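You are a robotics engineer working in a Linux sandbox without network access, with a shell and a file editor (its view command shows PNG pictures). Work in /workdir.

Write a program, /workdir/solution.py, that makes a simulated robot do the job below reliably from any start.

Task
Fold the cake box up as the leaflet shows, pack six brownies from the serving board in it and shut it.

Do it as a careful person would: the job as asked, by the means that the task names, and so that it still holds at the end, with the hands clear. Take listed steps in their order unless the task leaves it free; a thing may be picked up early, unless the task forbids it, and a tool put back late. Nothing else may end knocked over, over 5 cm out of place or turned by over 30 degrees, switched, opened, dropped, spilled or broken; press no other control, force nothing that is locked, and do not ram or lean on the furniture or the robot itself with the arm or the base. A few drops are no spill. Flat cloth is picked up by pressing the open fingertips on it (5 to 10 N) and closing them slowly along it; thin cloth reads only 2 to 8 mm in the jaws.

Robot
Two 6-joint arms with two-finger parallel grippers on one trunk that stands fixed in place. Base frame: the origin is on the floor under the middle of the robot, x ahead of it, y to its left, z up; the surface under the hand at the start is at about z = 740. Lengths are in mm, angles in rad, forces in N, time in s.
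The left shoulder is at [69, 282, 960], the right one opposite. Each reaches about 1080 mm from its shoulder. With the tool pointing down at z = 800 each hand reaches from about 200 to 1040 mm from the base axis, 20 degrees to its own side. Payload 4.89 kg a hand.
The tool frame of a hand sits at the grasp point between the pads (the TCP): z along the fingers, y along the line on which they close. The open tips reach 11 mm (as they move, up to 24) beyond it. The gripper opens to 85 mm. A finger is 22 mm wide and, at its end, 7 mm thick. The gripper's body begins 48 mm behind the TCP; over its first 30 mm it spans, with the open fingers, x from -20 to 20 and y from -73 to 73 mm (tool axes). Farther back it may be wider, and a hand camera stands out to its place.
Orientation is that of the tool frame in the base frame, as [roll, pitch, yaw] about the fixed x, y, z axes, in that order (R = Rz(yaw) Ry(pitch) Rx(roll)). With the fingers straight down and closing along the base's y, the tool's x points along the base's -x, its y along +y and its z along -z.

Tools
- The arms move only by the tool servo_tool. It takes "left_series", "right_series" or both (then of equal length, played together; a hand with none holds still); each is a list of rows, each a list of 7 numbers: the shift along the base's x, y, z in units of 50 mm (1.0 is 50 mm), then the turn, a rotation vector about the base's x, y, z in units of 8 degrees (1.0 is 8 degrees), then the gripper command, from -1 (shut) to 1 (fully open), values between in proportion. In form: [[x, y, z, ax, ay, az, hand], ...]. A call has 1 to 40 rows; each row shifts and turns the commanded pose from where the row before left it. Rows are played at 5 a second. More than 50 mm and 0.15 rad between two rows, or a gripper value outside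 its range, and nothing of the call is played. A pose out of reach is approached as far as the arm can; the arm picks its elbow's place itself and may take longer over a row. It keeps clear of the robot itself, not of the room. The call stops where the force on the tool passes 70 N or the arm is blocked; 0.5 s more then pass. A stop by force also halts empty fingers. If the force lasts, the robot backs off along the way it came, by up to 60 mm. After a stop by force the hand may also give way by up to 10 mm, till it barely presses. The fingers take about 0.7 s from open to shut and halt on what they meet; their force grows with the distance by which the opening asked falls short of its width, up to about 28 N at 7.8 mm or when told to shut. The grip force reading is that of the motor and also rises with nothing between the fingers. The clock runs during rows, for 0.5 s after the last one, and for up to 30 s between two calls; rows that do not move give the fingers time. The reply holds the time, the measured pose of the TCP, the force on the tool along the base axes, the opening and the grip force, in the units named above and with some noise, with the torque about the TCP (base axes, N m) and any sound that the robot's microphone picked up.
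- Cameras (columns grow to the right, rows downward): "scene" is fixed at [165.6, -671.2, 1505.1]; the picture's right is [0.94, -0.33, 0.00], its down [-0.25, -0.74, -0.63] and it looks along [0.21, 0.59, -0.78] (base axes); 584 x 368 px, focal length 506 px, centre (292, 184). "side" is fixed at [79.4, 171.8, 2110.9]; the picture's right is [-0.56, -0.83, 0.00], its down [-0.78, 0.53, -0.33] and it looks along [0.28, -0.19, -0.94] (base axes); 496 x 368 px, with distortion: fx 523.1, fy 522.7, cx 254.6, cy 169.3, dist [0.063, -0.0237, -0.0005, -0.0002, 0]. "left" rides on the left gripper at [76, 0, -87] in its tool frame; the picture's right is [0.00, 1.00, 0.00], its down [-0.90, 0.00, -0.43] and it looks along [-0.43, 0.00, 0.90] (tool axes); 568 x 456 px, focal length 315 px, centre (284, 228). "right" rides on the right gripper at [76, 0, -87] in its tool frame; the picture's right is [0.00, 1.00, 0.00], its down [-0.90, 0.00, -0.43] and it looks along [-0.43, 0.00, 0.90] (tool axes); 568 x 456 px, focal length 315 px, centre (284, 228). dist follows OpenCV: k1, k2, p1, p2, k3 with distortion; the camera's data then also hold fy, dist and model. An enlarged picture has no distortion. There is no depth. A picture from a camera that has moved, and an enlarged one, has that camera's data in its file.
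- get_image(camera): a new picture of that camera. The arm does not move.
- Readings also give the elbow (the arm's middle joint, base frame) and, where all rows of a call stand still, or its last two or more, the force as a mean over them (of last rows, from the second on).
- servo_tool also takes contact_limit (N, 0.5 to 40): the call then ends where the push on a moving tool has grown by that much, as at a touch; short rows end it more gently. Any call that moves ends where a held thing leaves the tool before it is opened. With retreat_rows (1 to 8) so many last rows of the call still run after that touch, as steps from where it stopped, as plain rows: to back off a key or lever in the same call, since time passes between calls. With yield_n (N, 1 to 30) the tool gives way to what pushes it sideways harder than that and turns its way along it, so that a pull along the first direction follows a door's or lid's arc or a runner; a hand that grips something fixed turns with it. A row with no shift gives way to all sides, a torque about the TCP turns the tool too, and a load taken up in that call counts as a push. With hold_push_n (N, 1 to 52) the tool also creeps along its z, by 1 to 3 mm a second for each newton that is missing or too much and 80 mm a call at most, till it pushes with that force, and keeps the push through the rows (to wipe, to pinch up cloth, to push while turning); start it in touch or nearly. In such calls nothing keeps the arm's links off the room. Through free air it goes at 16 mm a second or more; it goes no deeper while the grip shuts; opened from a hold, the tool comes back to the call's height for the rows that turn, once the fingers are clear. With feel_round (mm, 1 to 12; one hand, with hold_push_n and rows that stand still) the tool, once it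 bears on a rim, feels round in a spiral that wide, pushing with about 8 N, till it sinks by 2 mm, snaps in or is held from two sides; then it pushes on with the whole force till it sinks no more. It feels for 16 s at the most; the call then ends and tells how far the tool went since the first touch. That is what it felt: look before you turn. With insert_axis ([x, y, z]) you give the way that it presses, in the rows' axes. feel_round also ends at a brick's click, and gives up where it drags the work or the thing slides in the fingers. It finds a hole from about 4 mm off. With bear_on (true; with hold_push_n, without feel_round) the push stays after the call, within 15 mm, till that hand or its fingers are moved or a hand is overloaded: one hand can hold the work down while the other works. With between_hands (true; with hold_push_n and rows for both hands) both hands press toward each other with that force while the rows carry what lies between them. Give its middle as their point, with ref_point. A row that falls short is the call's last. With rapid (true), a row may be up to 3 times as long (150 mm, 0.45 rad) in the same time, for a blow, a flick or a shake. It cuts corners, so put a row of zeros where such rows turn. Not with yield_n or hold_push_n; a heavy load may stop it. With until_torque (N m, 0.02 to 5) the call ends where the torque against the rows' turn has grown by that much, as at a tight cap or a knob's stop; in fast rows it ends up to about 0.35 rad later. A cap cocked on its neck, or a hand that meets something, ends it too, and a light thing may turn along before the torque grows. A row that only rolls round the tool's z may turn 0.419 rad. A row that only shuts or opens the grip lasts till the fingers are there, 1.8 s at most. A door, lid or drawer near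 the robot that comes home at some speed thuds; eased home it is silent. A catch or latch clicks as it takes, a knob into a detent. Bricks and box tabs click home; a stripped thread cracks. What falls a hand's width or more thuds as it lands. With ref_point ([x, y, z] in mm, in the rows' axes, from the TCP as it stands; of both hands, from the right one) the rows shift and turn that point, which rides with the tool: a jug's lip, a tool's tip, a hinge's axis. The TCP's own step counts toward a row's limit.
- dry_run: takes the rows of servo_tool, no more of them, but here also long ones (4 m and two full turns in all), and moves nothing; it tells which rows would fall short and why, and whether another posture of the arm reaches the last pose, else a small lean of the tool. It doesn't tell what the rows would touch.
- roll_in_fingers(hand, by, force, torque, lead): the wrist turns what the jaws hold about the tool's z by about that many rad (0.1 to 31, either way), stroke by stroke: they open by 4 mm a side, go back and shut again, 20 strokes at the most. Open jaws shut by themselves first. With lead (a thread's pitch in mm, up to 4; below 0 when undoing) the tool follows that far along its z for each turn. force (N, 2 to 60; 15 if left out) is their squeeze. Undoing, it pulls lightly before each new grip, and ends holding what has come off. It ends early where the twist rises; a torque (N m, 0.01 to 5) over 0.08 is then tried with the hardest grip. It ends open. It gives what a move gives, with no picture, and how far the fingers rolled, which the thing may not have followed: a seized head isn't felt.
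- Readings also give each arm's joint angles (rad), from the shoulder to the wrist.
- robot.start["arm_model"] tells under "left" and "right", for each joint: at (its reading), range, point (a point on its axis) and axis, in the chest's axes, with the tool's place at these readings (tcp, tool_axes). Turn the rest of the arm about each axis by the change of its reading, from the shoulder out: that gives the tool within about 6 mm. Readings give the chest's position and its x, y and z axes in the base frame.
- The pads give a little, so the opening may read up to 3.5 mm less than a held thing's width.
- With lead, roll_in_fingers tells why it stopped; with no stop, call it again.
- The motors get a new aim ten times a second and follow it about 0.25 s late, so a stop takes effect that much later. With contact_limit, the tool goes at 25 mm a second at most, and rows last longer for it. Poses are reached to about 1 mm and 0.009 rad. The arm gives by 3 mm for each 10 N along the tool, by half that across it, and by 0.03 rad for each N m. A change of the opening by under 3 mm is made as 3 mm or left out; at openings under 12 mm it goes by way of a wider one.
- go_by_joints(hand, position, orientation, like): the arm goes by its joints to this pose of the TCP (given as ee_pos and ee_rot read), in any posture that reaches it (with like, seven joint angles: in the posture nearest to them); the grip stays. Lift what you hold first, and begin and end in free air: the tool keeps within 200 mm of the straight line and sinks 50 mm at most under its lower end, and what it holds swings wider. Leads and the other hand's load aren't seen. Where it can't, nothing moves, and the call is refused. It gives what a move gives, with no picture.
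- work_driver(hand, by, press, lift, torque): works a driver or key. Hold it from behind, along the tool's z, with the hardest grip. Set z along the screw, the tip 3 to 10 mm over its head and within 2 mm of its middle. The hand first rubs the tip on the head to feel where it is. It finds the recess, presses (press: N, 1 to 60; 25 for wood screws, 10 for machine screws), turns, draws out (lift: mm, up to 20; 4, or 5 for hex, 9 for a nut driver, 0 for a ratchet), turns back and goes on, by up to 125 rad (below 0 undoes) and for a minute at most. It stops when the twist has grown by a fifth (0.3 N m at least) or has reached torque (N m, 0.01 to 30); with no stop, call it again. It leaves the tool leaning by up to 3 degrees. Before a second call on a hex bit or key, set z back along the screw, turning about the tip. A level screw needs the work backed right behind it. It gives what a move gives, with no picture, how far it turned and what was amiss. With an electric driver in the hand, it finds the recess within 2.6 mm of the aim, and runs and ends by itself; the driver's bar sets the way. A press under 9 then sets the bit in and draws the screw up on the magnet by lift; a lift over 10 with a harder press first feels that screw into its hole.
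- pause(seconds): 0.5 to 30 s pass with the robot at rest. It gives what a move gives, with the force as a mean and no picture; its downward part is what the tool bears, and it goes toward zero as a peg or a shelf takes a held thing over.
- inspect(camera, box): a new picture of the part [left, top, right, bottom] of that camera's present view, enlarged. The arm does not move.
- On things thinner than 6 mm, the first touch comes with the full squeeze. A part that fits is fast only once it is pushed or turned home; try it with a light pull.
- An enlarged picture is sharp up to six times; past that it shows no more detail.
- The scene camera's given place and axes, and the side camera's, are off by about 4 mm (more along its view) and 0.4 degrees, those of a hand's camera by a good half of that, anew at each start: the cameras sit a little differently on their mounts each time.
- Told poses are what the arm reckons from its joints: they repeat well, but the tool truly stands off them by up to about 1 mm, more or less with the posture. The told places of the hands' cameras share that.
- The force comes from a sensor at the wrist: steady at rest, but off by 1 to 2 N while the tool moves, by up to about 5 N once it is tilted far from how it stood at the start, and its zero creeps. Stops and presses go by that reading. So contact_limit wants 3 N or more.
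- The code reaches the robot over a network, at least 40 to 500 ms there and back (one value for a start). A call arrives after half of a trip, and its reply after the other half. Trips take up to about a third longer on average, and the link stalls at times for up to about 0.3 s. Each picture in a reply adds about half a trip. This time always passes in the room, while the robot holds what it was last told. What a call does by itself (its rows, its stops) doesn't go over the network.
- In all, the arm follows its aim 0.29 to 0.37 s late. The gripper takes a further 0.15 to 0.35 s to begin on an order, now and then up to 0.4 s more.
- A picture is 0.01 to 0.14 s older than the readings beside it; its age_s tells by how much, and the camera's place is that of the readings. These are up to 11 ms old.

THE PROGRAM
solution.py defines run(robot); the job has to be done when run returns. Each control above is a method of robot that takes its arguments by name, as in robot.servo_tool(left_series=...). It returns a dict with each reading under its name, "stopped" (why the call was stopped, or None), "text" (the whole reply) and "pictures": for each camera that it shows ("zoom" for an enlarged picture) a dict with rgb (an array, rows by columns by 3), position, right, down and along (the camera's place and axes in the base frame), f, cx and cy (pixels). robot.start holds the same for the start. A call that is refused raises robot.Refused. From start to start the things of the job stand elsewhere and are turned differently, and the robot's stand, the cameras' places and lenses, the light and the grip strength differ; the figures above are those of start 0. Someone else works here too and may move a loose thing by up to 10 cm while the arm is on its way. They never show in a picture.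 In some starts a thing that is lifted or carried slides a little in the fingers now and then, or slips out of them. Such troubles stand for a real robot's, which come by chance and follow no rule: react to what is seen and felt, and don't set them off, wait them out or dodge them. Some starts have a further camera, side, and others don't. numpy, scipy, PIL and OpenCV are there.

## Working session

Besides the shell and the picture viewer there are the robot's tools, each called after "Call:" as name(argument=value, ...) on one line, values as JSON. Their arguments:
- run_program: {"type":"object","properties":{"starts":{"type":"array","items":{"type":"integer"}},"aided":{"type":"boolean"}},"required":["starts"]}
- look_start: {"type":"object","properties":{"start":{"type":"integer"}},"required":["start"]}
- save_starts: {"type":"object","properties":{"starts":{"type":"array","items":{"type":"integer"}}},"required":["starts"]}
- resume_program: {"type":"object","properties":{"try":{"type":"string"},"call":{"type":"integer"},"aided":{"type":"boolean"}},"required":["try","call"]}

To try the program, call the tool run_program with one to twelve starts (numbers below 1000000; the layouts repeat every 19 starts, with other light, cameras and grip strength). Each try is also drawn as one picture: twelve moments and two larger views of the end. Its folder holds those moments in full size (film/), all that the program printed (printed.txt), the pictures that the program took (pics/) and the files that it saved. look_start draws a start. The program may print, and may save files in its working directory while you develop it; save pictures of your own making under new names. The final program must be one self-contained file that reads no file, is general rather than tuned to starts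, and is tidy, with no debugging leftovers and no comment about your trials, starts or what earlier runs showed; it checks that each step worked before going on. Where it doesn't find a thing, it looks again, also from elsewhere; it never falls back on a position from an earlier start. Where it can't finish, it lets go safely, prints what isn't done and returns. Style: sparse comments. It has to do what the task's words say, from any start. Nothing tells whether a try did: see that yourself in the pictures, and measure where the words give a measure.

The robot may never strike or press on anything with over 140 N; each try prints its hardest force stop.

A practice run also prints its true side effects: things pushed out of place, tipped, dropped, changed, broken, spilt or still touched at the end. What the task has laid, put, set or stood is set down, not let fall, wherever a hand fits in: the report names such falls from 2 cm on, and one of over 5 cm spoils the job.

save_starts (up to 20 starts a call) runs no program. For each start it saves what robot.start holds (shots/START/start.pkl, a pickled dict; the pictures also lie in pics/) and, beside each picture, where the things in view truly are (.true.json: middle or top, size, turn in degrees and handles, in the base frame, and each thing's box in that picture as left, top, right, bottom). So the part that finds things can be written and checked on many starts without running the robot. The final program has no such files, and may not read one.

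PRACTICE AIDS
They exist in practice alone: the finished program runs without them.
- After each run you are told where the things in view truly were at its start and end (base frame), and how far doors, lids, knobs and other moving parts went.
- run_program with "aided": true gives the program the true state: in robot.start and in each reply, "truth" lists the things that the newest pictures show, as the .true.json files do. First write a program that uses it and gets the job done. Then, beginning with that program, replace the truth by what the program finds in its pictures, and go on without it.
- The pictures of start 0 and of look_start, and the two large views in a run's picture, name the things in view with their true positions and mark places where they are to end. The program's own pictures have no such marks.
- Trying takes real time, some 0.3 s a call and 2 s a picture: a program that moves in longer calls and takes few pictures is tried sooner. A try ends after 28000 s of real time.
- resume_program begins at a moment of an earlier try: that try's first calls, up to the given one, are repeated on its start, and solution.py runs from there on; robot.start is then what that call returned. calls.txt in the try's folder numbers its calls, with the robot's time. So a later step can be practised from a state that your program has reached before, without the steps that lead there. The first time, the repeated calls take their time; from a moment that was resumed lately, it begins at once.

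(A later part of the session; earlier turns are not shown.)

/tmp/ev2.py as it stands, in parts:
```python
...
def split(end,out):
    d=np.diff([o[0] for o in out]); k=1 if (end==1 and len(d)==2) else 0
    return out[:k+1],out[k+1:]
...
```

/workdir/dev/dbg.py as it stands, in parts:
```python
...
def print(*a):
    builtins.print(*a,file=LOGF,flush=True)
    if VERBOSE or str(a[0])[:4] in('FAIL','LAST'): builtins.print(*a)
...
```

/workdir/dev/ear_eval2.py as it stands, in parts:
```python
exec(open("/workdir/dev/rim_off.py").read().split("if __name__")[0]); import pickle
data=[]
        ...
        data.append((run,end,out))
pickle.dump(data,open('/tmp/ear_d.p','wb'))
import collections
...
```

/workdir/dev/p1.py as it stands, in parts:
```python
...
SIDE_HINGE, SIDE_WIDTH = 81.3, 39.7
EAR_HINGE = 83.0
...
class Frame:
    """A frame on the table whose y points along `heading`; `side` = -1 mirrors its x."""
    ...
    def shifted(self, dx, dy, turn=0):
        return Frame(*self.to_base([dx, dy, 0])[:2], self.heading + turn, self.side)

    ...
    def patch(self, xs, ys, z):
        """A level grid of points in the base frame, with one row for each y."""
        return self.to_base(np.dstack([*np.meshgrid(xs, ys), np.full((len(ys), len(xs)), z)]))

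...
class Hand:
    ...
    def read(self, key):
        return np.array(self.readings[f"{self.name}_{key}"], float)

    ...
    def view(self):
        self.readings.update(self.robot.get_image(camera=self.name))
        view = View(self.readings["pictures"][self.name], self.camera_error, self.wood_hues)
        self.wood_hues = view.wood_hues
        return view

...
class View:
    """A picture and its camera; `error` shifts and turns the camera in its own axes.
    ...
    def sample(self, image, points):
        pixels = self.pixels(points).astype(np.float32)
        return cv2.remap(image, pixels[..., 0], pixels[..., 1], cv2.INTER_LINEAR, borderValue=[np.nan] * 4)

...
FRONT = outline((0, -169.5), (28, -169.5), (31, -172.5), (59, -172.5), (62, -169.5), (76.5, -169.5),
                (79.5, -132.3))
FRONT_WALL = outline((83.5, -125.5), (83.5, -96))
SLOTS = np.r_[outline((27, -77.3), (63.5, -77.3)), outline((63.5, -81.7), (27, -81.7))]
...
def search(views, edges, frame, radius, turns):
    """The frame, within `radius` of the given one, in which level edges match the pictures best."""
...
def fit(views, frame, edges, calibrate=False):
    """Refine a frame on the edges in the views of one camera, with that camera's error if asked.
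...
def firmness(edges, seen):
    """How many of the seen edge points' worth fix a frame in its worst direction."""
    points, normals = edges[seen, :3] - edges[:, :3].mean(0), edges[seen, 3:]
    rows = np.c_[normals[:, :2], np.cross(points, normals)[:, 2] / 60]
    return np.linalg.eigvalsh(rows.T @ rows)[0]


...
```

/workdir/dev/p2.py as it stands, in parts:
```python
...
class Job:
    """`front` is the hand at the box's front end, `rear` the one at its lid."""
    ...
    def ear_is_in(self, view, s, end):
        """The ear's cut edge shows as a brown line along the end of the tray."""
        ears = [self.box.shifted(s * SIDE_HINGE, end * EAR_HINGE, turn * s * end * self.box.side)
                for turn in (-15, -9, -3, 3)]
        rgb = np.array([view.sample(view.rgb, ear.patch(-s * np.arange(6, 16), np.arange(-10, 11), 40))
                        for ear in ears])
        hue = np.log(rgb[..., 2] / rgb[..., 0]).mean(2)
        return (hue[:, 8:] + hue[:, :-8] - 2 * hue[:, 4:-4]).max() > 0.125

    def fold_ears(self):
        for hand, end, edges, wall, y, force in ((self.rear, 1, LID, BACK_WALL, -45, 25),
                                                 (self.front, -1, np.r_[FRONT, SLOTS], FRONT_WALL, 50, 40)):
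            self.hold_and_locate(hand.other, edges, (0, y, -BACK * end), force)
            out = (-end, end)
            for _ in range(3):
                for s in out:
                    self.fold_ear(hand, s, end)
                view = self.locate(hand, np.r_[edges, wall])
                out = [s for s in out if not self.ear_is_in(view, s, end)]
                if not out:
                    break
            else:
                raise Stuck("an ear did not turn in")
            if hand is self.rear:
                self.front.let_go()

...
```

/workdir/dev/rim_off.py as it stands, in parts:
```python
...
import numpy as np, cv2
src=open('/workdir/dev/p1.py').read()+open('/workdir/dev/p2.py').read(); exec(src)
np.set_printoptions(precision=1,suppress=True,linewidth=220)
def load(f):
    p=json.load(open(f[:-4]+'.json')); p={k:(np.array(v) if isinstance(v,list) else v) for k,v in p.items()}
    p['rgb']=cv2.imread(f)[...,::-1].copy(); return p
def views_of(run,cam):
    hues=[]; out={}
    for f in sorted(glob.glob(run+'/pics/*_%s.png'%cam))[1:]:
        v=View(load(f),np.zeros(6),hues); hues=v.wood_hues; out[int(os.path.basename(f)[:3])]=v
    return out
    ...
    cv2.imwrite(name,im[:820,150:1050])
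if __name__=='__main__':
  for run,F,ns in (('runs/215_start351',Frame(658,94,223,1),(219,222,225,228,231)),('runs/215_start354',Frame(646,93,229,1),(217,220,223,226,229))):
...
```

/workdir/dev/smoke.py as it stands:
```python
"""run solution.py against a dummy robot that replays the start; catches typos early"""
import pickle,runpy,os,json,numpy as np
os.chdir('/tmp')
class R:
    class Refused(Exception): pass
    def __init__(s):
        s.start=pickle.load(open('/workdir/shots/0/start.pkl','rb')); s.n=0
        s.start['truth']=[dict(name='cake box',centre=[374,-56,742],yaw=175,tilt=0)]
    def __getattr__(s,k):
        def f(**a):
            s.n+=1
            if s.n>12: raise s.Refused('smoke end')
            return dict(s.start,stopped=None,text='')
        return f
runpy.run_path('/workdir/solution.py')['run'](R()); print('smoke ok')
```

View /tmp/e387.png

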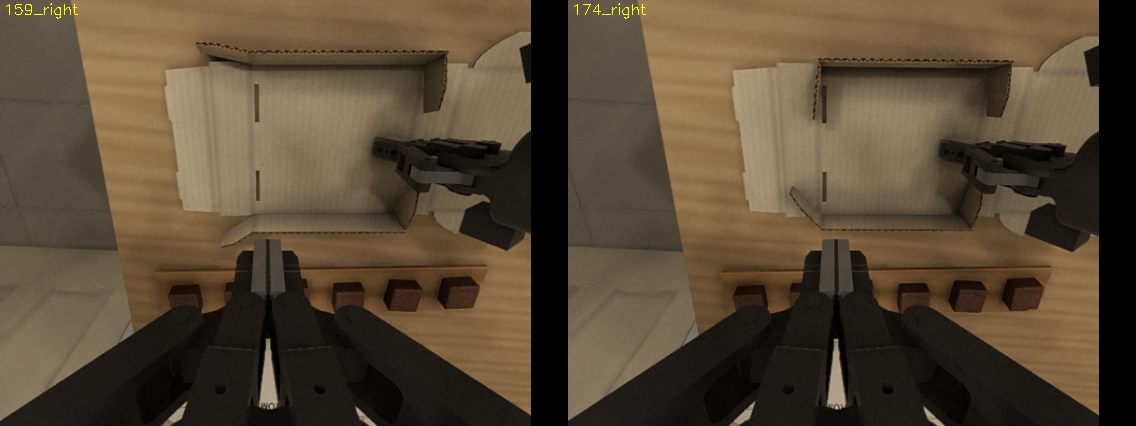

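```bash
cd /workdir && cat > /tmp/ev5.py <<'E'
exec(open("/workdir/dev/rim_off.py").read().split("if __name__")[0]); import pickle
v=views_of('runs/222_start387','right')[174]
E_=np.r_[FRONT,SLOTS,FRONT_WALL]; F0=Frame(567,-9,48,-1)
fr=search([v],E_,F0,40,range(-9,10,3))[1]; fr,_,seen=fit([v],fr,E_); print(fr.origin,fr.heading,firmness(E_,seen))
def lines_of(box,s,end):
    ears = [box.shifted(s * SIDE_HINGE, end * EAR_HINGE, turn * s * end * box.side) for turn in (-15, -9, -3, 3)]
    return np.vstack([ear.patch(-s * np.arange(6,37), np.arange(-10,11), 40) for ear in ears])
A={s:v.sample(v.rgb,lines_of(fr,s,-1)).reshape(4,21,31,3) for s in (1,-1)}
data=pickle.load(open('/tmp/ear_d.p','rb'))
def R(a,x0,x1,h,gap=4):
    L=np.log(a[:,:,x0:x1,2]/a[:,:,x0:x1,0]).mean(2); ys=np.arange(10-h,11+h); return L[:,ys+gap]+L[:,ys-gap]-2*L[:,ys]
def C(a,x0,x1,h):
    L=np.log(a[:,:,x0:x1,2]/a[:,:,x0:x1,0]).mean(2); ys=np.arange(10-h,11+h); return L.max(1,keepdims=True)-L[:,ys]
F={'cur':lambda a:R(a,0,10,6).max(),'h4':lambda a:R(a,0,10,4).max(),
 'min':lambda a:np.minimum(R(a,0,10,6),R(a,12,28,6)).max(),
 'both':lambda a:min(R(a,0,10,6).max(),R(a,16,30,6).max()),
 'both4':lambda a:min(R(a,0,10,6).max(),R(a,16,30,4).max()),
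 'minC':lambda a:np.minimum(R(a,0,10,6),C(a,14,30,6)).max()}
for name,f in F.items():
    txt=name.ljust(6)+' 387: %.2f %.2f'%(f(A[1]),f(A[-1]))
    for e in (1,-1):
        P,N=[],[]
        for run,end,out in data:
            if end!=e: continue
            k=1 if (end==1 and len(out)==3) else 0
            for s in (1,-1): N+=[f(o[2][s]) for o in out[:k+1]]; P+=[f(o[2][s]) for o in out[k+1:]]
        txt+=' | P %s N %s'%(np.sort(P)[[0,1,3,20]]*100,np.sort(N)[::-1][[0,1,20]]*100)
    print(txt)
E
python /tmp/ev5.py
```

```text
[568.5  -5.3 740. ] 47.98361885581133 22.93080882331699
cur    387: 0.82 0.24 | P [15.9 16.9 18.3 27.6] N [10.3  7.7  5.3] | P [18.  18.6 23.8 33.6] N [7.1 6.8 5. ]
h4     387: 0.82 0.24 | P [15.9 16.9 17.9 26.4] N [8.7 7.7 5.3] | P [13.8 18.  19.1 33.6] N [7.1 6.8 5. ]
min    387: 0.78 0.04 | P [14.9 15.9 17.5 26.5] N [4.3 4.2 2.4] | P [ 0.4  1.   2.1 32.3] N [6.2 5.9 3.9]
both   387: 0.82 0.07 | P [15.9 16.9 18.3 27.6] N [5.4 4.4 3.2] | P [ 2.1  2.6 14.5 33.6] N [7.1 6.8 4.9]
both4  387: 0.82 0.06 | P [15.9 16.9 18.3 27.6] N [5.4 4.4 3.1] | P [ 2.1  2.6  4.9 33.6] N [7.1 6.8 4.9]
minC   387: 0.48 0.12 | P [14.9 15.9 17.5 24. ] N [3.7 3.  2.1] | P [ 6.1  7.8  8.6 25.3] N [5.9 5.5 3.9]
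```

```bash
cd /workdir && cat >> /tmp/ev5.py <<'E'
P=[]
for run,end,out in data:
    if end==-1:
        for o in out[1:]:
            for s in (1,-1): P.append((F['both'](o[2][s]),s,o[4]))
P.sort(key=lambda p:p[0]); T=[]
for sc,s,r in P[:6]:
    v=View(load(r[1]),np.zeros(6),r[2]); box=Frame(*r[3])
    im=np.nan_to_num(v.sample(v.rgb,box.patch(s*np.arange(20,120,0.6),-np.arange(50,140,0.6),40)))[...,::-1].clip(0,255).astype(np.uint8).copy()
    cv2.putText(im,'%.2f %s'%(sc,r[1][14:18]),(2,14),0,0.5,(0,255,0),1); T.append(im)
cv2.imwrite('/tmp/ear.png',np.hstack(T))
E
python /tmp/ev5.py >/dev/null
```

```text
(no output)
```

View /tmp/ear.png

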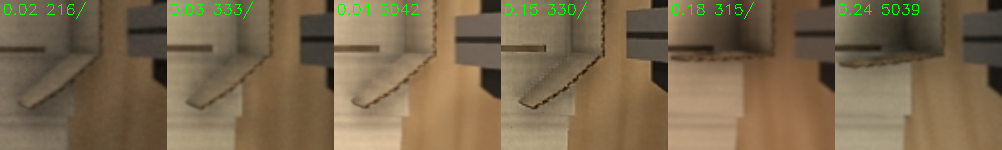

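```bash
cd /workdir && python - <<'E'
s=open('dev/p2.py').read()
old=s[s.index('        """The ear\'s cut edge shows'):s.index('    def fold_ears(self):')]
new='''        """Both halves of the ear's cut edge show as one brown line along the end of the tray."""
        ears = [self.box.shifted(s * SIDE_HINGE, end * EAR_HINGE, turn * s * end * self.box.side)
                for turn in (-15, -9, -3, 3)]
        rgb = np.array([view.sample(view.rgb, ear.patch(-s * np.arange(6, 34), np.arange(-10, 11), 40))
                        for ear in ears])
        halves = np.mean(np.split(np.log(rgb[..., 2] / rgb[..., 0]), 2, axis=2), 3)
        line = halves[..., 8:] + halves[..., :-8] - 2 * halves[..., 4:-4]
        return line.min(0).max() > 0.11

'''
open('dev/p2.py','w').write(s.replace(old,new))
E
cat > /tmp/ev6.py <<'E'
import numpy as np
src=open("/workdir/dev/rim_off.py").read().split("if __name__")[0].replace("exec(src)","exec(src.replace('line.min(0).max() > 0.11','line.min(0).max()'))")
exec(src); import pickle
data=pickle.load(open('/tmp/ear_d.p','rb')); j=Job.__new__(Job); P,N=[],[]
for run,end,out in data:
    k=1 if (end==1 and len(out)==3) else 0
    for i,o in enumerate(out):
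        r=o[4]; v=View(load(r[1]),np.zeros(6),r[2]); j.box=Frame(*r[3])
        for s in (1,-1): (P if i>k else N).append((round(float(j.ear_is_in(v,s,end)),3),r[1][14:18],s,end))
print(sorted(P)[:9]); print(sorted(N)[::-1][:4])
v=views_of('runs/222_start387','right')[174]; j.box=Frame(568.5,-5.3,47.98,-1); print([j.ear_is_in(v,s,-1) for s in (1,-1)])
E
python /tmp/ev6.py
```

```text
[(0.013, '216/', -1, -1), (0.013, '333/', -1, -1), (0.014, '5042', -1, -1), (0.033, '330/', -1, -1), (0.172, '347/', -1, 1), (0.182, '359/', -1, 1), (0.189, '5033', -1, 1), (0.194, '315/', -1, -1), (0.206, '209/', -1, 1)]
[(0.198, '335/', 1, -1), (0.178, '5070', 1, -1), (0.171, '204/', 1, -1), (0.157, '215/', 1, -1)]
[np.float32(0.8630918), np.float32(0.03960681)]
```

```bash
cd /workdir && python - <<'E'
s=open('dev/p2.py').read()
old=s[s.index('        """Both halves of the ear'):s.index('    def fold_ears(self):')]
new='''        """The ear's cut edge is one brown line along the tray's end, both short of the slot and over it."""
        ears = [self.box.shifted(s * SIDE_HINGE, end * EAR_HINGE, turn * s * end * self.box.side)
                for turn in (-15, -9, -3, 3)]
        rgb = np.array([view.sample(view.rgb, ear.patch(-s * np.arange(6, 34), np.arange(-10, 11), 40))
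                        for ear in ears])
        hue = np.log(rgb[..., 2] / rgb[..., 0])
        line = hue[:, 8:] + hue[:, :-8] - 2 * hue[:, 4:-4]
        return np.minimum(line[..., :10].mean(2), line[..., 10:].mean(2)).max() > 0.1

'''
open('dev/p2.py','w').write(s.replace(old,new))
E
sed -i "s/'line.min(0).max() > 0.11','line.min(0).max()'/'.mean(2)).max() > 0.1','.mean(2)).max()'/" /tmp/ev6.py; python /tmp/ev6.py; cat dev/p1.py dev/p2.py > solution.py; python dev/smoke.py | tail -1; awk 'length>110' solution.py; cp solution.py dev/sol_223.py
```

```text
[(0.01, '333/', -1, -1), (0.011, '5042', -1, -1), (0.013, '216/', -1, -1), (0.016, '330/', -1, -1), (0.149, '347/', -1, 1), (0.159, '209/', -1, 1), (0.165, '359/', -1, 1), (0.175, '5033', -1, 1), (0.177, '315/', -1, -1)]
[(0.062, '204/', 1, -1), (0.059, '215/', 1, -1), (0.054, '327/', 1, -1), (0.053, '5049', 1, -1)]
[np.float32(0.77594733), np.float32(0.031219512)]
smoke ok
```

Call:
run_program(starts=[393,394,396,397,400,401,403,404,406,409,410,418])

```text
start 393: the program ran to its end; ended at 996 s after 429 calls; force stops 0; side effects: none; picture: runs/223_start393/film.png
truly, at the start (base frame, mm): cake box middle [742.0, 198.0, 741.0], turned 135.0 degrees; brownie middle [747.0, -111.0, 759.0], turned -129.0 degrees; cake box inside top [741.0, 197.0, 743.0], turned 135.0 degrees; brownie middle [981.0, 162.0, 759.0], turned -128.0 degrees; brownie middle [838.0, 1.0, 759.0], turned -126.0 degrees; brownie middle [935.0, 107.0, 759.0], turned -135.0 degrees; brownie middle [890.0, 51.0, 759.0], turned -130.0 degrees; brownie middle [792.0, -55.0, 759.0], turned -133.0 degrees; cake box right front ear middle [747.0, 345.0, 741.0], turned to 0.0 degrees (shut 90.0, open 0.0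); cake box right side middle [671.0, 269.0, 741.0], turned to 0.0 degrees (shut 90.0, open 0.0); cake box front wall middle [817.0, 273.0, 741.0], turned to -0.0 degrees (shut 90.0, open 0.0); cake box wall top middle [834.0, 289.0, 741.0], turned to 0.0 degrees (shut 90.0, open 0.0); cake box inner wall middle [849.0, 305.0, 741.0], turned to 0.0 degrees (shut 90.0, open 0.0); cake box right back ear middle [596.0, 194.0, 741.0], turned to 0.0 degrees (shut 90.0, open 0.0); cake box left lid wing middle [659.0, -16.0, 741.0], turned to 0.0 degrees (shut 90.0, open 0.0); cake box back wall middle [667.0, 122.0, 741.0], turned to -0.0 degrees (shut 90.0, open 0.0)
truly, at the end (base frame, mm): cake box middle [726.0, 166.0, 741.0], turned 141.0 degrees; brownie middle [709.0, 217.0, 754.0], turned -129.0 degrees; cake box inside top [725.0, 165.0, 743.0], turned 141.0 degrees; brownie middle [744.0, 189.0, 754.0], turned -129.0 degrees; brownie middle [780.0, 160.0, 754.0], turned -129.0 degrees; brownie middle [670.0, 170.0, 754.0], turned -129.0 degrees; brownie middle [705.0, 144.0, 754.0], turned -129.0 degrees; brownie middle [743.0, 112.0, 754.0], turned -129.0 degrees
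truly, parts that move: cake box right front ear turns from 90 (shut) to 0 (open) degrees: 0 at the start, -27.2 to 156 on the way, 89.5 at the end; cake box right side turns from 90 (shut) to 0 (open) degrees: 0 at the start, 0 to 146.1 on the way, 89.1 at the end; cake box front wall turns from 90 (shut) to 0 (open) degrees: -0 at the start, -0 to 91.9 on the way, 89.2 at the end; cake box wall top turns from 90 (shut) to 0 (open) degrees: 0 at the start, 0 to 99.9 on the way, 91.2 at the end; cake box inner wall turns from 90 (shut) to 0 (open) degrees: 0 at the start, -2.1 to 110.3 on the way, 87.8 at the end; cake box right back ear turns from 90 (shut) to 0 (open) degrees: 0 at the start, -27.2 to 155.4 on the way, 89.2 at the end; cake box left lid wing turns from 90 (shut) to 0 (open) degrees: 0 at the start, 0 to 172 on the way, 92.3 at the end; cake box back wall turns from 90 (shut) to 0 (open) degrees: -0 at the start, -0.1 to 90.6 on the way, 86.8 at the end
The box is folded, packed with six brownies and shut.

start 394: the program ran to its end; ended at 1220 s after 448 calls; force stops 0; side effects: none; picture: runs/223_start394/film.png
truly, at the start (base frame, mm): cake box middle [582.0, -19.0, 741.0], turned 129.0 degrees; brownie middle [696.0, -143.0, 759.0], turned -135.0 degrees; cake box inside top [581.0, -20.0, 743.0], turned 129.0 degrees; brownie middle [589.0, -240.0, 759.0], turned -138.0 degrees; brownie middle [796.0, -40.0, 759.0], turned -133.0 degrees; brownie middle [640.0, -189.0, 759.0], turned -131.0 degrees; brownie middle [746.0, -92.0, 759.0], turned -140.0 degrees; brownie middle [539.0, -292.0, 759.0], turned -134.0 degrees; leaflet middle [853.0, -301.0, 873.0], turned -126.0 degrees; cake box right front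 ear middle [602.0, 127.0, 741.0], turned to 0.0 degrees (shut 90.0, open 0.0); cake box right side middle [518.0, 60.0, 741.0], turned to 0.0 degrees (shut 90.0, open 0.0); serving board middle [669.0, -167.0, 744.0], turned -136.0 degrees; cake box front wall middle [665.0, 49.0, 741.0], turned to -0.0 degrees (shut 90.0, open 0.0); cake box wall top middle [682.0, 63.0, 741.0], turned to 0.0 degrees (shut 90.0, open 0.0); cake box inner wall middle [700.0, 77.0, 741.0], turned to 0.0 degrees (shut 90.0, open 0.0); cake box right back ear middle [437.0, -7.0, 741.0], turned to 0.0 degrees (shut 90.0, open 0.0)
truly, at the end (base frame, mm): cake box middle [662.0, 100.0, 741.0], turned 135.0 degrees; brownie middle [651.0, 153.0, 754.0], turned -135.0 degrees; cake box inside top [661.0, 99.0, 743.0], turned 135.0 degrees; brownie middle [684.0, 121.0, 754.0], turned -135.0 degrees; brownie middle [716.0, 90.0, 754.0], turned -135.0 degrees; brownie middle [608.0, 110.0, 754.0], turned -135.0 degrees; brownie middle [641.0, 77.0, 754.0], turned 136.0 degrees; brownie middle [672.0, 43.0, 754.0], turned -134.0 degrees; serving board middle [669.0, -168.0, 744.0], turned -137.0 degrees
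truly, parts that move: cake box right front ear turns from 90 (shut) to 0 (open) degrees: 0 at the start, -49.3 to 159.7 on the way, 89.5 at the end; cake box right side turns from 90 (shut) to 0 (open) degrees: 0 at the start, 0 to 151.9 on the way, 89.5 at the end; cake box front wall turns from 90 (shut) to 0 (open) degrees: -0 at the start, -0.1 to 91.1 on the way, 89.2 at the end; cake box wall top turns from 90 (shut) to 0 (open) degrees: 0 at the start, 0 to 106.1 on the way, 91.5 at the end; cake box inner wall turns from 90 (shut) to 0 (open) degrees: 0 at the start, -2.3 to 106.6 on the way, 87.4 at the end; cake box right back ear turns from 90 (shut) to 0 (open) degrees: 0 at the start, -49.3 to 160 on the way, 89.2 at the end; cake box left back ear turns from 90 (shut) to 0 (open) degrees: 0 at the start, -27.7 to 152.6 on the way, 89.2 at the end; cake box left lid wing turns from 90 (shut) to 0 (open) degrees: 0 at the start, 0 to 172 on the way, 93.9 at the end
The box is folded, packed with six brownies and shut.

start 396: the program ran to its end; ended at 1031 s after 431 calls; force stops 0; side effects: none; picture: runs/223_start396/film.png
truly, at the start (base frame, mm): cake box middle [670.0, 213.0, 742.0], turned -47.0 degrees; brownie middle [837.0, 91.0, 759.0], turned -138.0 degrees; cake box inside top [671.0, 214.0, 743.0], turned -47.0 degrees; brownie middle [639.0, -117.0, 759.0], turned -132.0 degrees; brownie middle [885.0, 145.0, 759.0], turned -131.0 degrees; brownie middle [687.0, -64.0, 759.0], turned -136.0 degrees; brownie middle [735.0, -10.0, 759.0], turned -129.0 degrees; brownie middle [789.0, 38.0, 759.0], turned -133.0 degrees; cake box left side middle [601.0, 287.0, 742.0], turned to -0.0 degrees (shut 90.0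, open 0.0); cake box left back ear middle [678.0, 359.0, 742.0], turned to 0.0 degrees (shut 90.0, open 0.0); cake box back wall middle [747.0, 286.0, 742.0], turned to -0.1 degrees (shut 90.0, open 0.0); cake box left lid wing middle [760.0, 424.0, 741.0], turned to 0.0 degrees (shut 90.0, open 0.0); cake box left front ear middle [523.0, 213.0, 742.0], turned to -0.0 degrees (shut 90.0, open 0.0); leaflet middle [885.0, -139.0, 873.0], turned -143.0 degrees; cake box lid middle [821.0, 356.0, 741.0], turned to 0.1 degrees (shut 90.0, open 0.0); cake box front wall middle [593.0, 140.0, 742.0], turned to -0.0 degrees (shut 90.0, open 0.0)
truly, at the end (base frame, mm): cake box middle [596.0, 125.0, 741.0], turned -45.0 degrees; brownie middle [544.0, 138.0, 754.0], turned -135.0 degrees; cake box inside top [598.0, 126.0, 743.0], turned -45.0 degrees; brownie middle [577.0, 105.0, 754.0], turned -135.0 degrees; brownie middle [609.0, 73.0, 754.0], turned -135.0 degrees; brownie middle [587.0, 181.0, 754.0], turned -135.0 degrees; brownie middle [618.0, 147.0, 754.0], turned -136.0 degrees; brownie middle [650.0, 114.0, 754.0], turned -135.0 degrees; cake box left lid wing middle [546.0, 182.0, 764.0], turned to 92.8 degrees (shut 90.0, open 0.0); cake box left side middle [539.0, 182.0, 761.0], turned to 89.2 degrees (shut 90.0, open 0.0)
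truly, parts that move: cake box left side turns from 90 (shut) to 0 (open) degrees: -0 at the start, -0 to 148 on the way, 89.2 at the end; cake box left back ear turns from 90 (shut) to 0 (open) degrees: 0 at the start, -33.1 to 157.1 on the way, 89.2 at the end; cake box back wall turns from 90 (shut) to 0 (open) degrees: -0.1 at the start, -0.3 to 90.6 on the way, 86.8 at the end; cake box left lid wing turns from 90 (shut) to 0 (open) degrees: 0 at the start, 0 to 172 on the way, 92.8 at the end; cake box left front ear turns from 90 (shut) to 0 (open) degrees: -0 at the start, -33.1 to 157.4 on the way, 89.5 at the end; cake box lid turns from 90 (shut) to 0 (open) degrees: 0.1 at the start, -0.6 to 94 on the way, 94 at the end; cake box front wall turns from 90 (shut) to 0 (open) degrees: -0 at the start, -0 to 91.1 on the way, 89.2 at the end; cake box inner wall turns from 90 (shut) to 0 (open) degrees: 0 at the start, -2.6 to 107.4 on the way, 87.6 at the end
The box is folded, packed with six brownies and shut.

start 397: the program ran to its end; ended at 1196 s after 486 calls; force stops 0; side effects: none; picture: runs/223_start397/film.png
truly, at the start (base frame, mm): cake box middle [638.0, 193.0, 741.0], turned 146.0 degrees; brownie middle [771.0, 7.0, 759.0], turned -137.0 degrees; cake box inside top [637.0, 192.0, 743.0], turned 146.0 degrees; brownie middle [626.0, -152.0, 759.0], turned -135.0 degrees; brownie middle [818.0, 62.0, 759.0], turned -130.0 degrees; brownie middle [725.0, -48.0, 759.0], turned -132.0 degrees; brownie middle [672.0, -97.0, 759.0], turned -128.0 degrees; brownie middle [579.0, -207.0, 759.0], turned -131.0 degrees; cake box front wall middle [698.0, 281.0, 741.0], turned to -0.0 degrees (shut 90.0, open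 0.0); cake box wall top middle [711.0, 300.0, 741.0], turned to 0.0 degrees (shut 90.0, open 0.0); cake box right front ear middle [615.0, 339.0, 741.0], turned to 0.0 degrees (shut 90.0, open 0.0); cake box inner wall middle [723.0, 319.0, 741.0], turned to 0.0 degrees (shut 90.0, open 0.0); cake box right side middle [554.0, 250.0, 741.0], turned to 0.0 degrees (shut 90.0, open 0.0); cake box lid flap middle [467.0, -58.0, 741.0], turned to 0.0 degrees (shut 90.0, open 0.0); cake box left front ear middle [782.0, 225.0, 741.0], turned to 0.0 degrees (shut 90.0, open 0.0); cake box left side middle [722.0, 136.0, 741.0], turned to 0.0 degrees (shut 90.0, open 0.0)
truly, at the end (base frame, mm): cake box middle [633.0, 144.0, 741.0], turned 140.0 degrees; brownie middle [616.0, 196.0, 754.0], turned -130.0 degrees; cake box inside top [632.0, 143.0, 743.0], turned 140.0 degrees; brownie middle [651.0, 166.0, 754.0], turned -130.0 degrees; brownie middle [685.0, 137.0, 754.0], turned -131.0 degrees; brownie middle [577.0, 149.0, 754.0], turned -131.0 degrees; brownie middle [611.0, 120.0, 754.0], turned -130.0 degrees; brownie middle [647.0, 88.0, 754.0], turned -130.0 degrees; cake box right front ear middle [643.0, 245.0, 761.0], turned to 89.5 degrees (shut 90.0, open 0.0); cake box right side middle [571.0, 197.0, 761.0], turned to 89.3 degrees (shut 90.0, open 0.0); cake box right lid wing middle [572.0, 190.0, 764.0], turned to 93.0 degrees (shut 90.0, open 0.0)
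truly, parts that move: cake box front wall turns from 90 (shut) to 0 (open) degrees: -0 at the start, -0 to 91.3 on the way, 89.2 at the end; cake box wall top turns from 90 (shut) to 0 (open) degrees: 0 at the start, 0 to 110.2 on the way, 92.6 at the end; cake box right front ear turns from 90 (shut) to 0 (open) degrees: 0 at the start, -40.6 to 156.7 on the way, 89.5 at the end; cake box inner wall turns from 90 (shut) to 0 (open) degrees: 0 at the start, -1.9 to 108.5 on the way, 86.3 at the end; cake box right side turns from 90 (shut) to 0 (open) degrees: 0 at the start, 0 to 149.7 on the way, 89.3 at the end; cake box lid flap turns from 90 (shut) to 0 (open) degrees: 0 at the start, 0 to 103.4 on the way, 85.1 at the end; cake box left front ear turns from 90 (shut) to 0 (open) degrees: 0 at the start, -27.1 to 155.2 on the way, 89.5 at the end; cake box left side turns from 90 (shut) to 0 (open) degrees: 0 at the start, 0 to 146 on the way, 89.3 at the end
The box is folded, packed with six brownies and shut.

start 400: the program ran to its end; ended at 1166 s after 473 calls; force stops 0; side effects: none; picture: runs/223_start400/film.png
truly, at the start (base frame, mm): cake box middle [567.0, 21.0, 742.0], turned -50.0 degrees; brownie middle [810.0, 8.0, 759.0], turned -135.0 degrees; cake box inside top [569.0, 22.0, 743.0], turned -50.0 degrees; brownie middle [623.0, -212.0, 759.0], turned -129.0 degrees; brownie middle [854.0, 64.0, 759.0], turned -128.0 degrees; brownie middle [713.0, -99.0, 759.0], turned -126.0 degrees; brownie middle [765.0, -49.0, 759.0], turned -130.0 degrees; brownie middle [668.0, -156.0, 759.0], turned -133.0 degrees; cake box left back ear middle [584.0, 166.0, 742.0], turned to 0.0 degrees (shut 90.0, open 0.0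); cake box left side middle [503.0, 99.0, 742.0], turned to -0.0 degrees (shut 90.0, open 0.0); cake box left lid wing middle [670.0, 225.0, 741.0], turned to 0.0 degrees (shut 90.0, open 0.0); leaflet middle [820.0, -332.0, 873.0], turned -131.0 degrees; cake box right front ear middle [549.0, -125.0, 742.0], turned to -0.0 degrees (shut 90.0, open 0.0); cake box back wall middle [649.0, 89.0, 742.0], turned to -0.1 degrees (shut 90.0, open 0.0); cake box left front ear middle [420.0, 30.0, 742.0], turned to -0.0 degrees (shut 90.0, open 0.0); cake box lid middle [727.0, 153.0, 741.0], turned to 0.1 degrees (shut 90.0, open 0.0)
truly, at the end (base frame, mm): cake box middle [592.0, 52.0, 741.0], turned -43.0 degrees; brownie middle [536.0, 62.0, 754.0], turned 137.0 degrees; cake box inside top [593.0, 53.0, 743.0], turned -43.0 degrees; brownie middle [571.0, 29.0, 754.0], turned -133.0 degrees; brownie middle [605.0, -2.0, 754.0], turned -133.0 degrees; brownie middle [580.0, 106.0, 754.0], turned -133.0 degrees; brownie middle [612.0, 74.0, 754.0], turned 137.0 degrees; brownie middle [645.0, 44.0, 754.0], turned -133.0 degrees; cake box left back ear middle [605.0, 153.0, 761.0], turned to 89.2 degrees (shut 90.0, open 0.0); leaflet middle [820.0, -332.0, 873.0], turned -131.0 degrees; cake box left lid wing middle [539.0, 107.0, 764.0], turned to 93.0 degrees (shut 90.0, open 0.0); cake box left side middle [532.0, 107.0, 761.0], turned to 89.2 degrees (shut 90.0, open 0.0)
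truly, parts that move: cake box left back ear turns from 90 (shut) to 0 (open) degrees: 0 at the start, -27.9 to 153.8 on the way, 89.2 at the end; cake box left side turns from 90 (shut) to 0 (open) degrees: -0 at the start, -0 to 146.3 on the way, 89.2 at the end; cake box left lid wing turns from 90 (shut) to 0 (open) degrees: 0 at the start, 0 to 172 on the way, 93 at the end; cake box right front ear turns from 90 (shut) to 0 (open) degrees: -0 at the start, -62.5 to 156 on the way, 89.5 at the end; cake box back wall turns from 90 (shut) to 0 (open) degrees: -0.1 at the start, -0.1 to 90.6 on the way, 86.8 at the end; cake box left front ear turns from 90 (shut) to 0 (open) degrees: -0 at the start, -27.9 to 157.1 on the way, 89.5 at the end; cake box lid turns from 90 (shut) to 0 (open) degrees: 0.1 at the start, -1.1 to 94.2 on the way, 94.2 at the end; cake box inner wall turns from 90 (shut) to 0 (open) degrees: 0 at the start, -2.4 to 109.6 on the way, 87.6 at the end
The box is folded, packed with six brownies and shut.

start 401: the program ran to its end; ended at 1092 s after 441 calls; force stops 0; side effects: none; picture: runs/223_start401/film.png
truly, at the start (base frame, mm): cake box middle [568.0, 36.0, 741.0], turned 102.0 degrees; brownie middle [892.0, 58.0, 759.0], turned -134.0 degrees; cake box inside top [566.0, 36.0, 743.0], turned 102.0 degrees; brownie middle [791.0, -45.0, 759.0], turned -136.0 degrees; brownie middle [842.0, 7.0, 759.0], turned -141.0 degrees; brownie middle [734.0, -89.0, 759.0], turned -132.0 degrees; brownie middle [632.0, -191.0, 759.0], turned -135.0 degrees; brownie middle [683.0, -140.0, 759.0], turned -139.0 degrees; cake box right front ear middle [652.0, 157.0, 741.0], turned to 0.0 degrees (shut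 90.0, open 0.0); cake box right side middle [547.0, 136.0, 741.0], turned to 0.0 degrees (shut 90.0, open 0.0); cake box right back ear middle [444.0, 114.0, 741.0], turned to 0.0 degrees (shut 90.0, open 0.0); cake box front wall middle [672.0, 58.0, 741.0], turned to -0.0 degrees (shut 90.0, open 0.0); cake box wall top middle [694.0, 63.0, 741.0], turned to -0.0 degrees (shut 90.0, open 0.0); cake box inner wall middle [716.0, 67.0, 741.0], turned to -0.0 degrees (shut 90.0, open 0.0); cake box left back ear middle [485.0, -84.0, 741.0], turned to 0.0 degrees (shut 90.0, open 0.0); cake box left side middle [588.0, -63.0, 741.0], turned to 0.0 degrees (shut 90.0, open 0.0)
truly, at the end (base frame, mm): cake box middle [657.0, 102.0, 741.0], turned 134.0 degrees; brownie middle [647.0, 155.0, 754.0], turned -135.0 degrees; cake box inside top [656.0, 101.0, 743.0], turned 134.0 degrees; brownie middle [679.0, 122.0, 754.0], turned -135.0 degrees; brownie middle [710.0, 90.0, 754.0], turned -136.0 degrees; brownie middle [602.0, 114.0, 754.0], turned -135.0 degrees; brownie middle [634.0, 81.0, 754.0], turned -135.0 degrees; brownie middle [667.0, 47.0, 754.0], turned -135.0 degrees
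truly, parts that move: cake box right front ear turns from 90 (shut) to 0 (open) degrees: 0 at the start, -62.4 to 159.2 on the way, 89.5 at the end; cake box right side turns from 90 (shut) to 0 (open) degrees: 0 at the start, 0 to 155.7 on the way, 89.6 at the end; cake box right back ear turns from 90 (shut) to 0 (open) degrees: 0 at the start, -62.4 to 159.3 on the way, 89.2 at the end; cake box front wall turns from 90 (shut) to 0 (open) degrees: -0 at the start, -0 to 90.7 on the way, 89.3 at the end; cake box wall top turns from 90 (shut) to 0 (open) degrees: -0 at the start, -0 to 99.8 on the way, 94.4 at the end; cake box inner wall turns from 90 (shut) to 0 (open) degrees: -0 at the start, -2.8 to 108 on the way, 84.5 at the end; cake box left back ear turns from 90 (shut) to 0 (open) degrees: 0 at the start, -31.3 to 154.4 on the way, 89.2 at the end; cake box left side turns from 90 (shut) to 0 (open) degrees: 0 at the start, 0 to 147.5 on the way, 89.6 at the end
The box is folded, packed with six brownies and shut.

start 403: the program ran to its end; ended at 1158 s after 440 calls; force stops 0; side effects: none; picture: runs/223_start403/film.png
truly, at the start (base frame, mm): cake box middle [506.0, -78.0, 741.0], turned 174.0 degrees; brownie middle [724.0, 91.0, 759.0], turned -87.0 degrees; cake box inside top [506.0, -79.0, 743.0], turned 174.0 degrees; brownie middle [760.0, -195.0, 759.0], turned -81.0 degrees; brownie middle [735.0, 20.0, 759.0], turned -82.0 degrees; brownie middle [713.0, 162.0, 759.0], turned -80.0 degrees; brownie middle [738.0, -52.0, 759.0], turned -78.0 degrees; brownie middle [749.0, -124.0, 759.0], turned -85.0 degrees; cake box left lid wing middle [577.0, -295.0, 741.0], turned to 0.0 degrees (shut 90.0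, open 0.0); cake box inner wall middle [521.0, 73.0, 741.0], turned to 0.0 degrees (shut 90.0, open 0.0); cake box wall top middle [519.0, 51.0, 741.0], turned to 0.0 degrees (shut 90.0, open 0.0); cake box front wall middle [517.0, 28.0, 741.0], turned to -0.0 degrees (shut 90.0, open 0.0); cake box left front ear middle [617.0, 19.0, 741.0], turned to 0.0 degrees (shut 90.0, open 0.0); cake box lid flap middle [476.0, -380.0, 741.0], turned to 0.0 degrees (shut 90.0, open 0.0); cake box right front ear middle [416.0, 39.0, 741.0], turned to 0.0 degrees (shut 90.0, open 0.0); cake box left back ear middle [596.0, -192.0, 741.0], turned to 0.0 degrees (shut 90.0, open 0.0)
truly, at the end (base frame, mm): cake box middle [546.0, -29.0, 741.0], turned -171.0 degrees; brownie middle [497.0, -6.0, 754.0], turned -81.0 degrees; cake box inside top [547.0, -31.0, 743.0], turned -171.0 degrees; brownie middle [541.0, 1.0, 754.0], turned -81.0 degrees; brownie middle [587.0, 7.0, 754.0], turned -81.0 degrees; brownie middle [505.0, -67.0, 754.0], turned -81.0 degrees; brownie middle [552.0, -58.0, 754.0], turned -81.0 degrees; brownie middle [597.0, -53.0, 754.0], turned -81.0 degrees; cake box right back ear middle [501.0, -121.0, 761.0], turned to 89.2 degrees (shut 90.0, open 0.0); cake box back wall middle [560.0, -116.0, 761.0], turned to 86.9 degrees (shut 90.0, open 0.0); cake box wall top middle [533.0, 53.0, 780.0], turned to 92.7 degrees (shut 90.0, open 0.0); cake box front wall middle [533.0, 57.0, 761.0], turned to 89.2 degrees (shut 90.0, open 0.0); cake box right front ear middle [477.0, 44.0, 761.0], turned to 89.5 degrees (shut 90.0, open 0.0); cake box inner wall middle [534.0, 50.0, 761.0], turned to 86.3 degrees (shut 90.0, open 0.0); cake box lid flap middle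 [535.0, 45.0, 761.0], turned to 84.7 degrees (shut 90.0, open 0.0); cake box left front ear middle [590.0, 62.0, 761.0], turned to 89.5 degrees (shut 90.0, open 0.0)
truly, parts that move: cake box left lid wing turns from 90 (shut) to 0 (open) degrees: 0 at the start, 0 to 172 on the way, 93.8 at the end; cake box inner wall turns from 90 (shut) to 0 (open) degrees: 0 at the start, -1.8 to 107.2 on the way, 86.3 at the end; cake box wall top turns from 90 (shut) to 0 (open) degrees: 0 at the start, 0 to 105.4 on the way, 92.7 at the end; cake box front wall turns from 90 (shut) to 0 (open) degrees: -0 at the start, -0 to 91.2 on the way, 89.2 at the end; cake box left front ear turns from 90 (shut) to 0 (open) degrees: 0 at the start, -37.2 to 155 on the way, 89.5 at the end; cake box lid flap turns from 90 (shut) to 0 (open) degrees: 0 at the start, 0 to 103.2 on the way, 84.7 at the end; cake box right front ear turns from 90 (shut) to 0 (open) degrees: 0 at the start, -31.6 to 151.3 on the way, 89.5 at the end; cake box left back ear turns from 90 (shut) to 0 (open) degrees: 0 at the start, -37.2 to 155.2 on the way, 89.2 at the end
The box is folded, packed with six brownies and shut.

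start 404: the program ran to its end; ended at 1051 s after 487 calls; force stops 0; side effects: none; picture: runs/223_start404/film.png
truly, at the start (base frame, mm): cake box middle [694.0, 187.0, 741.0], turned 137.0 degrees; brownie middle [669.0, -123.0, 759.0], turned -137.0 degrees; cake box inside top [693.0, 186.0, 743.0], turned 137.0 degrees; brownie middle [821.0, 31.0, 759.0], turned -139.0 degrees; brownie middle [869.0, 84.0, 759.0], turned -132.0 degrees; brownie middle [620.0, -176.0, 759.0], turned -133.0 degrees; brownie middle [717.0, -69.0, 759.0], turned -130.0 degrees; brownie middle [772.0, -22.0, 759.0], turned -134.0 degrees; cake box right side middle [619.0, 256.0, 741.0], turned to 0.0 degrees (shut 90.0, open 0.0); cake box right back ear middle [548.0, 178.0, 741.0], turned to 0.0 degrees (shut 90.0, open 0.0); cake box right front ear middle [692.0, 335.0, 741.0], turned to 0.0 degrees (shut 90.0, open 0.0); cake box back wall middle [622.0, 109.0, 741.0], turned to -0.0 degrees (shut 90.0, open 0.0); cake box front wall middle [766.0, 266.0, 741.0], turned to -0.0 degrees (shut 90.0, open 0.0); cake box wall top middle [781.0, 283.0, 741.0], turned to 0.0 degrees (shut 90.0, open 0.0); cake box inner wall middle [796.0, 299.0, 741.0], turned to 0.0 degrees (shut 90.0, open 0.0); cake box right lid wing middle [484.0, 95.0, 741.0], turned to 0.0 degrees (shut 90.0, open 0.0)
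truly, at the end (base frame, mm): cake box middle [643.0, 127.0, 741.0], turned 137.0 degrees; brownie middle [629.0, 180.0, 754.0], turned -133.0 degrees; cake box inside top [641.0, 126.0, 743.0], turned 137.0 degrees; brownie middle [663.0, 150.0, 754.0], turned -133.0 degrees; brownie middle [697.0, 117.0, 754.0], turned -133.0 degrees; brownie middle [587.0, 136.0, 754.0], turned -133.0 degrees; brownie middle [621.0, 104.0, 754.0], turned -133.0 degrees; brownie middle [653.0, 72.0, 754.0], turned 137.0 degrees; cake box right side middle [583.0, 183.0, 761.0], turned to 89.2 degrees (shut 90.0, open 0.0); cake box right front ear middle [657.0, 228.0, 761.0], turned to 89.5 degrees (shut 90.0, open 0.0); cake box right lid wing middle [583.0, 176.0, 764.0], turned to 91.9 degrees (shut 90.0, open 0.0)
truly, parts that move: cake box right side turns from 90 (shut) to 0 (open) degrees: 0 at the start, 0 to 148.4 on the way, 89.2 at the end; cake box right back ear turns from 90 (shut) to 0 (open) degrees: 0 at the start, -34.8 to 155.6 on the way, 89.2 at the end; cake box right front ear turns from 90 (shut) to 0 (open) degrees: 0 at the start, -34.9 to 156.6 on the way, 89.5 at the end; cake box back wall turns from 90 (shut) to 0 (open) degrees: -0 at the start, -0.1 to 90.6 on the way, 86.8 at the end; cake box front wall turns from 90 (shut) to 0 (open) degrees: -0 at the start, -0.1 to 91.3 on the way, 89.2 at the end; cake box wall top turns from 90 (shut) to 0 (open) degrees: 0 at the start, 0 to 108.8 on the way, 92 at the end; cake box inner wall turns from 90 (shut) to 0 (open) degrees: 0 at the start, -2.2 to 109.4 on the way, 87 at the end; cake box right lid wing turns from 90 (shut) to 0 (open) degrees: 0 at the start, 0 to 172 on the way, 91.9 at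 the end
The box is folded, packed with six brownies and shut.

start 406: the program ran to its end; ended at 1073 s after 478 calls; force stops 0; side effects: none; picture: runs/223_start406/film.png
truly, at the start (base frame, mm): cake box middle [604.0, 63.0, 742.0], turned -51.0 degrees; brownie middle [644.0, -217.0, 759.0], turned -133.0 degrees; cake box inside top [606.0, 64.0, 743.0], turned -51.0 degrees; brownie middle [599.0, -274.0, 759.0], turned -129.0 degrees; brownie middle [740.0, -110.0, 759.0], turned -130.0 degrees; brownie middle [830.0, 3.0, 759.0], turned -128.0 degrees; brownie middle [785.0, -54.0, 759.0], turned -135.0 degrees; brownie middle [689.0, -161.0, 759.0], turned -126.0 degrees; cake box left back ear middle [622.0, 208.0, 742.0], turned to 0.0 degrees (shut 90.0, open 0.0); cake box left lid wing middle [709.0, 267.0, 741.0], turned to 0.0 degrees (shut 90.0, open 0.0); leaflet middle [821.0, -295.0, 873.0], turned -137.0 degrees; cake box back wall middle [687.0, 130.0, 742.0], turned to -0.1 degrees (shut 90.0, open 0.0); cake box lid middle [765.0, 194.0, 741.0], turned to 0.1 degrees (shut 90.0, open 0.0); cake box left side middle [540.0, 141.0, 742.0], turned to -0.0 degrees (shut 90.0, open 0.0); cake box right lid wing middle [825.0, 125.0, 741.0], turned to 0.0 degrees (shut 90.0, open 0.0); cake box lid flap middle [839.0, 255.0, 741.0], turned to 0.0 degrees (shut 90.0, open 0.0)
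truly, at the end (base frame, mm): cake box middle [566.0, -11.0, 741.0], turned -42.0 degrees; brownie middle [512.0, -2.0, 754.0], turned -132.0 degrees; cake box inside top [568.0, -10.0, 743.0], turned -42.0 degrees; brownie middle [545.0, -34.0, 754.0], turned -132.0 degrees; brownie middle [579.0, -62.0, 754.0], turned 138.0 degrees; brownie middle [552.0, 45.0, 754.0], turned -132.0 degrees; brownie middle [588.0, 14.0, 754.0], turned -132.0 degrees; brownie middle [622.0, -21.0, 754.0], turned 138.0 degrees; cake box right front ear middle [553.0, -111.0, 761.0], turned to 89.5 degrees (shut 90.0, open 0.0); cake box wall top middle [511.0, -73.0, 780.0], turned to 92.4 degrees (shut 90.0, open 0.0); cake box left back ear middle [578.0, 91.0, 761.0], turned to 89.2 degrees (shut 90.0, open 0.0); cake box front wall middle [508.0, -76.0, 761.0], turned to 89.2 degrees (shut 90.0, open 0.0); leaflet middle [821.0, -295.0, 873.0], turned -137.0 degrees; cake box inner wall middle [513.0, -70.0, 761.0], turned to 86.6 degrees (shut 90.0, open 0.0); cake box lid flap middle [516.0, -67.0, 763.0], turned to 85.3 degrees (shut 90.0, open 0.0)
truly, parts that move: cake box left back ear turns from 90 (shut) to 0 (open) degrees: 0 at the start, -28.9 to 155.6 on the way, 89.2 at the end; cake box left lid wing turns from 90 (shut) to 0 (open) degrees: 0 at the start, 0 to 172 on the way, 92.7 at the end; cake box back wall turns from 90 (shut) to 0 (open) degrees: -0.1 at the start, -0.2 to 90.6 on the way, 86.8 at the end; cake box lid turns from 90 (shut) to 0 (open) degrees: 0.1 at the start, -1.3 to 94 on the way, 94 at the end; cake box left side turns from 90 (shut) to 0 (open) degrees: -0 at the start, -0 to 146.9 on the way, 89.4 at the end; cake box right lid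 wing turns from 90 (shut) to 0 (open) degrees: 0 at the start, 0 to 172 on the way, 92.5 at the end; cake box lid flap turns from 90 (shut) to 0 (open) degrees: 0 at the start, 0 to 110.5 on the way, 85.3 at the end; cake box left front ear turns from 90 (shut) to 0 (open) degrees: -0 at the start, -29 to 156.6 on the way, 89.5 at the end
The box is folded, packed with six brownies and shut.

start 409: the program ran to its end; ended at 974 s after 429 calls; force stops 0; side effects: none; picture: runs/223_start409/film.png
truly, at the start (base frame, mm): cake box middle [617.0, 173.0, 742.0], turned -67.0 degrees; brownie middle [739.0, 24.0, 759.0], turned 43.0 degrees; cake box inside top [619.0, 173.0, 743.0], turned -67.0 degrees; brownie middle [788.0, 77.0, 759.0], turned 47.0 degrees; brownie middle [690.0, -28.0, 759.0], turned 50.0 degrees; brownie middle [635.0, -75.0, 759.0], turned 46.0 degrees; brownie middle [536.0, -180.0, 759.0], turned 48.0 degrees; brownie middle [585.0, -127.0, 759.0], turned 41.0 degrees; cake box left side middle [578.0, 266.0, 742.0], turned to -0.0 degrees (shut 90.0, open 0.0); leaflet middle [760.0, -199.0, 873.0], turned -136.0 degrees; cake box front wall middle [519.0, 132.0, 742.0], turned to -0.0 degrees (shut 90.0, open 0.0); cake box left front ear middle [479.0, 224.0, 742.0], turned to -0.0 degrees (shut 90.0, open 0.0); cake box wall top middle [498.0, 123.0, 742.0], turned to 0.0 degrees (shut 90.0, open 0.0); cake box left back ear middle [675.0, 307.0, 742.0], turned to 0.0 degrees (shut 90.0, open 0.0); cake box back wall middle [715.0, 214.0, 742.0], turned to -0.1 degrees (shut 90.0, open 0.0); cake box inner wall middle [478.0, 114.0, 742.0], turned to 0.0 degrees (shut 90.0, open 0.0)
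truly, at the end (base frame, mm): cake box middle [526.0, 88.0, 741.0], turned -46.0 degrees; brownie middle [473.0, 102.0, 754.0], turned 44.0 degrees; cake box inside top [527.0, 89.0, 743.0], turned -46.0 degrees; brownie middle [505.0, 68.0, 754.0], turned 44.0 degrees; brownie middle [537.0, 35.0, 754.0], turned 44.0 degrees; brownie middle [516.0, 143.0, 754.0], turned 44.0 degrees; brownie middle [549.0, 110.0, 754.0], turned 44.0 degrees; brownie middle [581.0, 76.0, 754.0], turned 44.0 degrees; cake box left back ear middle [545.0, 188.0, 761.0], turned to 89.2 degrees (shut 90.0, open 0.0); cake box left lid wing middle [477.0, 146.0, 764.0], turned to 92.6 degrees (shut 90.0, open 0.0); cake box left side middle [470.0, 147.0, 761.0], turned to 89.1 degrees (shut 90.0, open 0.0); leaflet middle [760.0, -199.0, 873.0], turned -136.0 degrees; cake box back wall middle [589.0, 148.0, 761.0], turned to 86.8 degrees (shut 90.0, open 0.0); cake box lid middle [531.0, 92.0, 779.0], turned to 94.0 degrees (shut 90.0, open 0.0); cake box right front ear middle [506.0, -12.0, 761.0], turned to 89.5 degrees (shut 90.0, open 0.0)
truly, parts that move: cake box left side turns from 90 (shut) to 0 (open) degrees: -0 at the start, -0 to 153.8 on the way, 89.1 at the end; cake box front wall turns from 90 (shut) to 0 (open) degrees: -0 at the start, -0.1 to 91 on the way, 89.2 at the end; cake box left front ear turns from 90 (shut) to 0 (open) degrees: -0 at the start, -55.8 to 157.1 on the way, 89.5 at the end; cake box wall top turns from 90 (shut) to 0 (open) degrees: 0 at the start, 0 to 102.1 on the way, 90.3 at the end; cake box left back ear turns from 90 (shut) to 0 (open) degrees: 0 at the start, -55.8 to 157.5 on the way, 89.2 at the end; cake box back wall turns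 from 90 (shut) to 0 (open) degrees: -0.1 at the start, -0.4 to 90.6 on the way, 86.8 at the end; cake box inner wall turns from 90 (shut) to 0 (open) degrees: 0 at the start, -1.5 to 104.3 on the way, 88.7 at the end; cake box right front ear turns from 90 (shut) to 0 (open) degrees: -0 at the start, -42.9 to 156.2 on the way, 89.5 at the end
The box is folded, packed with six brownies and shut.

start 410: the program ran to its end; ended at 1009 s after 433 calls; force stops 0; side effects: none; picture: runs/223_start410/film.png
truly, at the start (base frame, mm): cake box middle [423.0, -108.0, 741.0], turned -147.0 degrees; brownie middle [634.0, 180.0, 759.0], turned -83.0 degrees; cake box inside top [424.0, -109.0, 743.0], turned -147.0 degrees; brownie middle [664.0, -178.0, 759.0], turned -84.0 degrees; brownie middle [648.0, -35.0, 759.0], turned -81.0 degrees; brownie middle [649.0, 37.0, 759.0], turned -85.0 degrees; brownie middle [656.0, -107.0, 759.0], turned -88.0 degrees; brownie middle [642.0, 109.0, 759.0], turned -90.0 degrees; cake box lid flap middle [590.0, -361.0, 741.0], turned to 0.0 degrees (shut 90.0, open 0.0); cake box left lid wing middle [615.0, -233.0, 741.0], turned to 0.0 degrees (shut 90.0, open 0.0); cake box lid middle [537.0, -281.0, 741.0], turned to 0.0 degrees (shut 90.0, open 0.0); cake box left front ear middle [448.0, 37.0, 741.0], turned to 0.0 degrees (shut 90.0, open 0.0); cake box right lid wing middle [462.0, -334.0, 741.0], turned to 0.0 degrees (shut 90.0, open 0.0); serving board middle [651.0, 1.0, 744.0], turned -86.0 degrees; cake box left back ear middle [565.0, -140.0, 741.0], turned to 0.0 degrees (shut 90.0, open 0.0); cake box back wall middle [481.0, -197.0, 741.0], turned to -0.0 degrees (shut 90.0,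 open 0.0)
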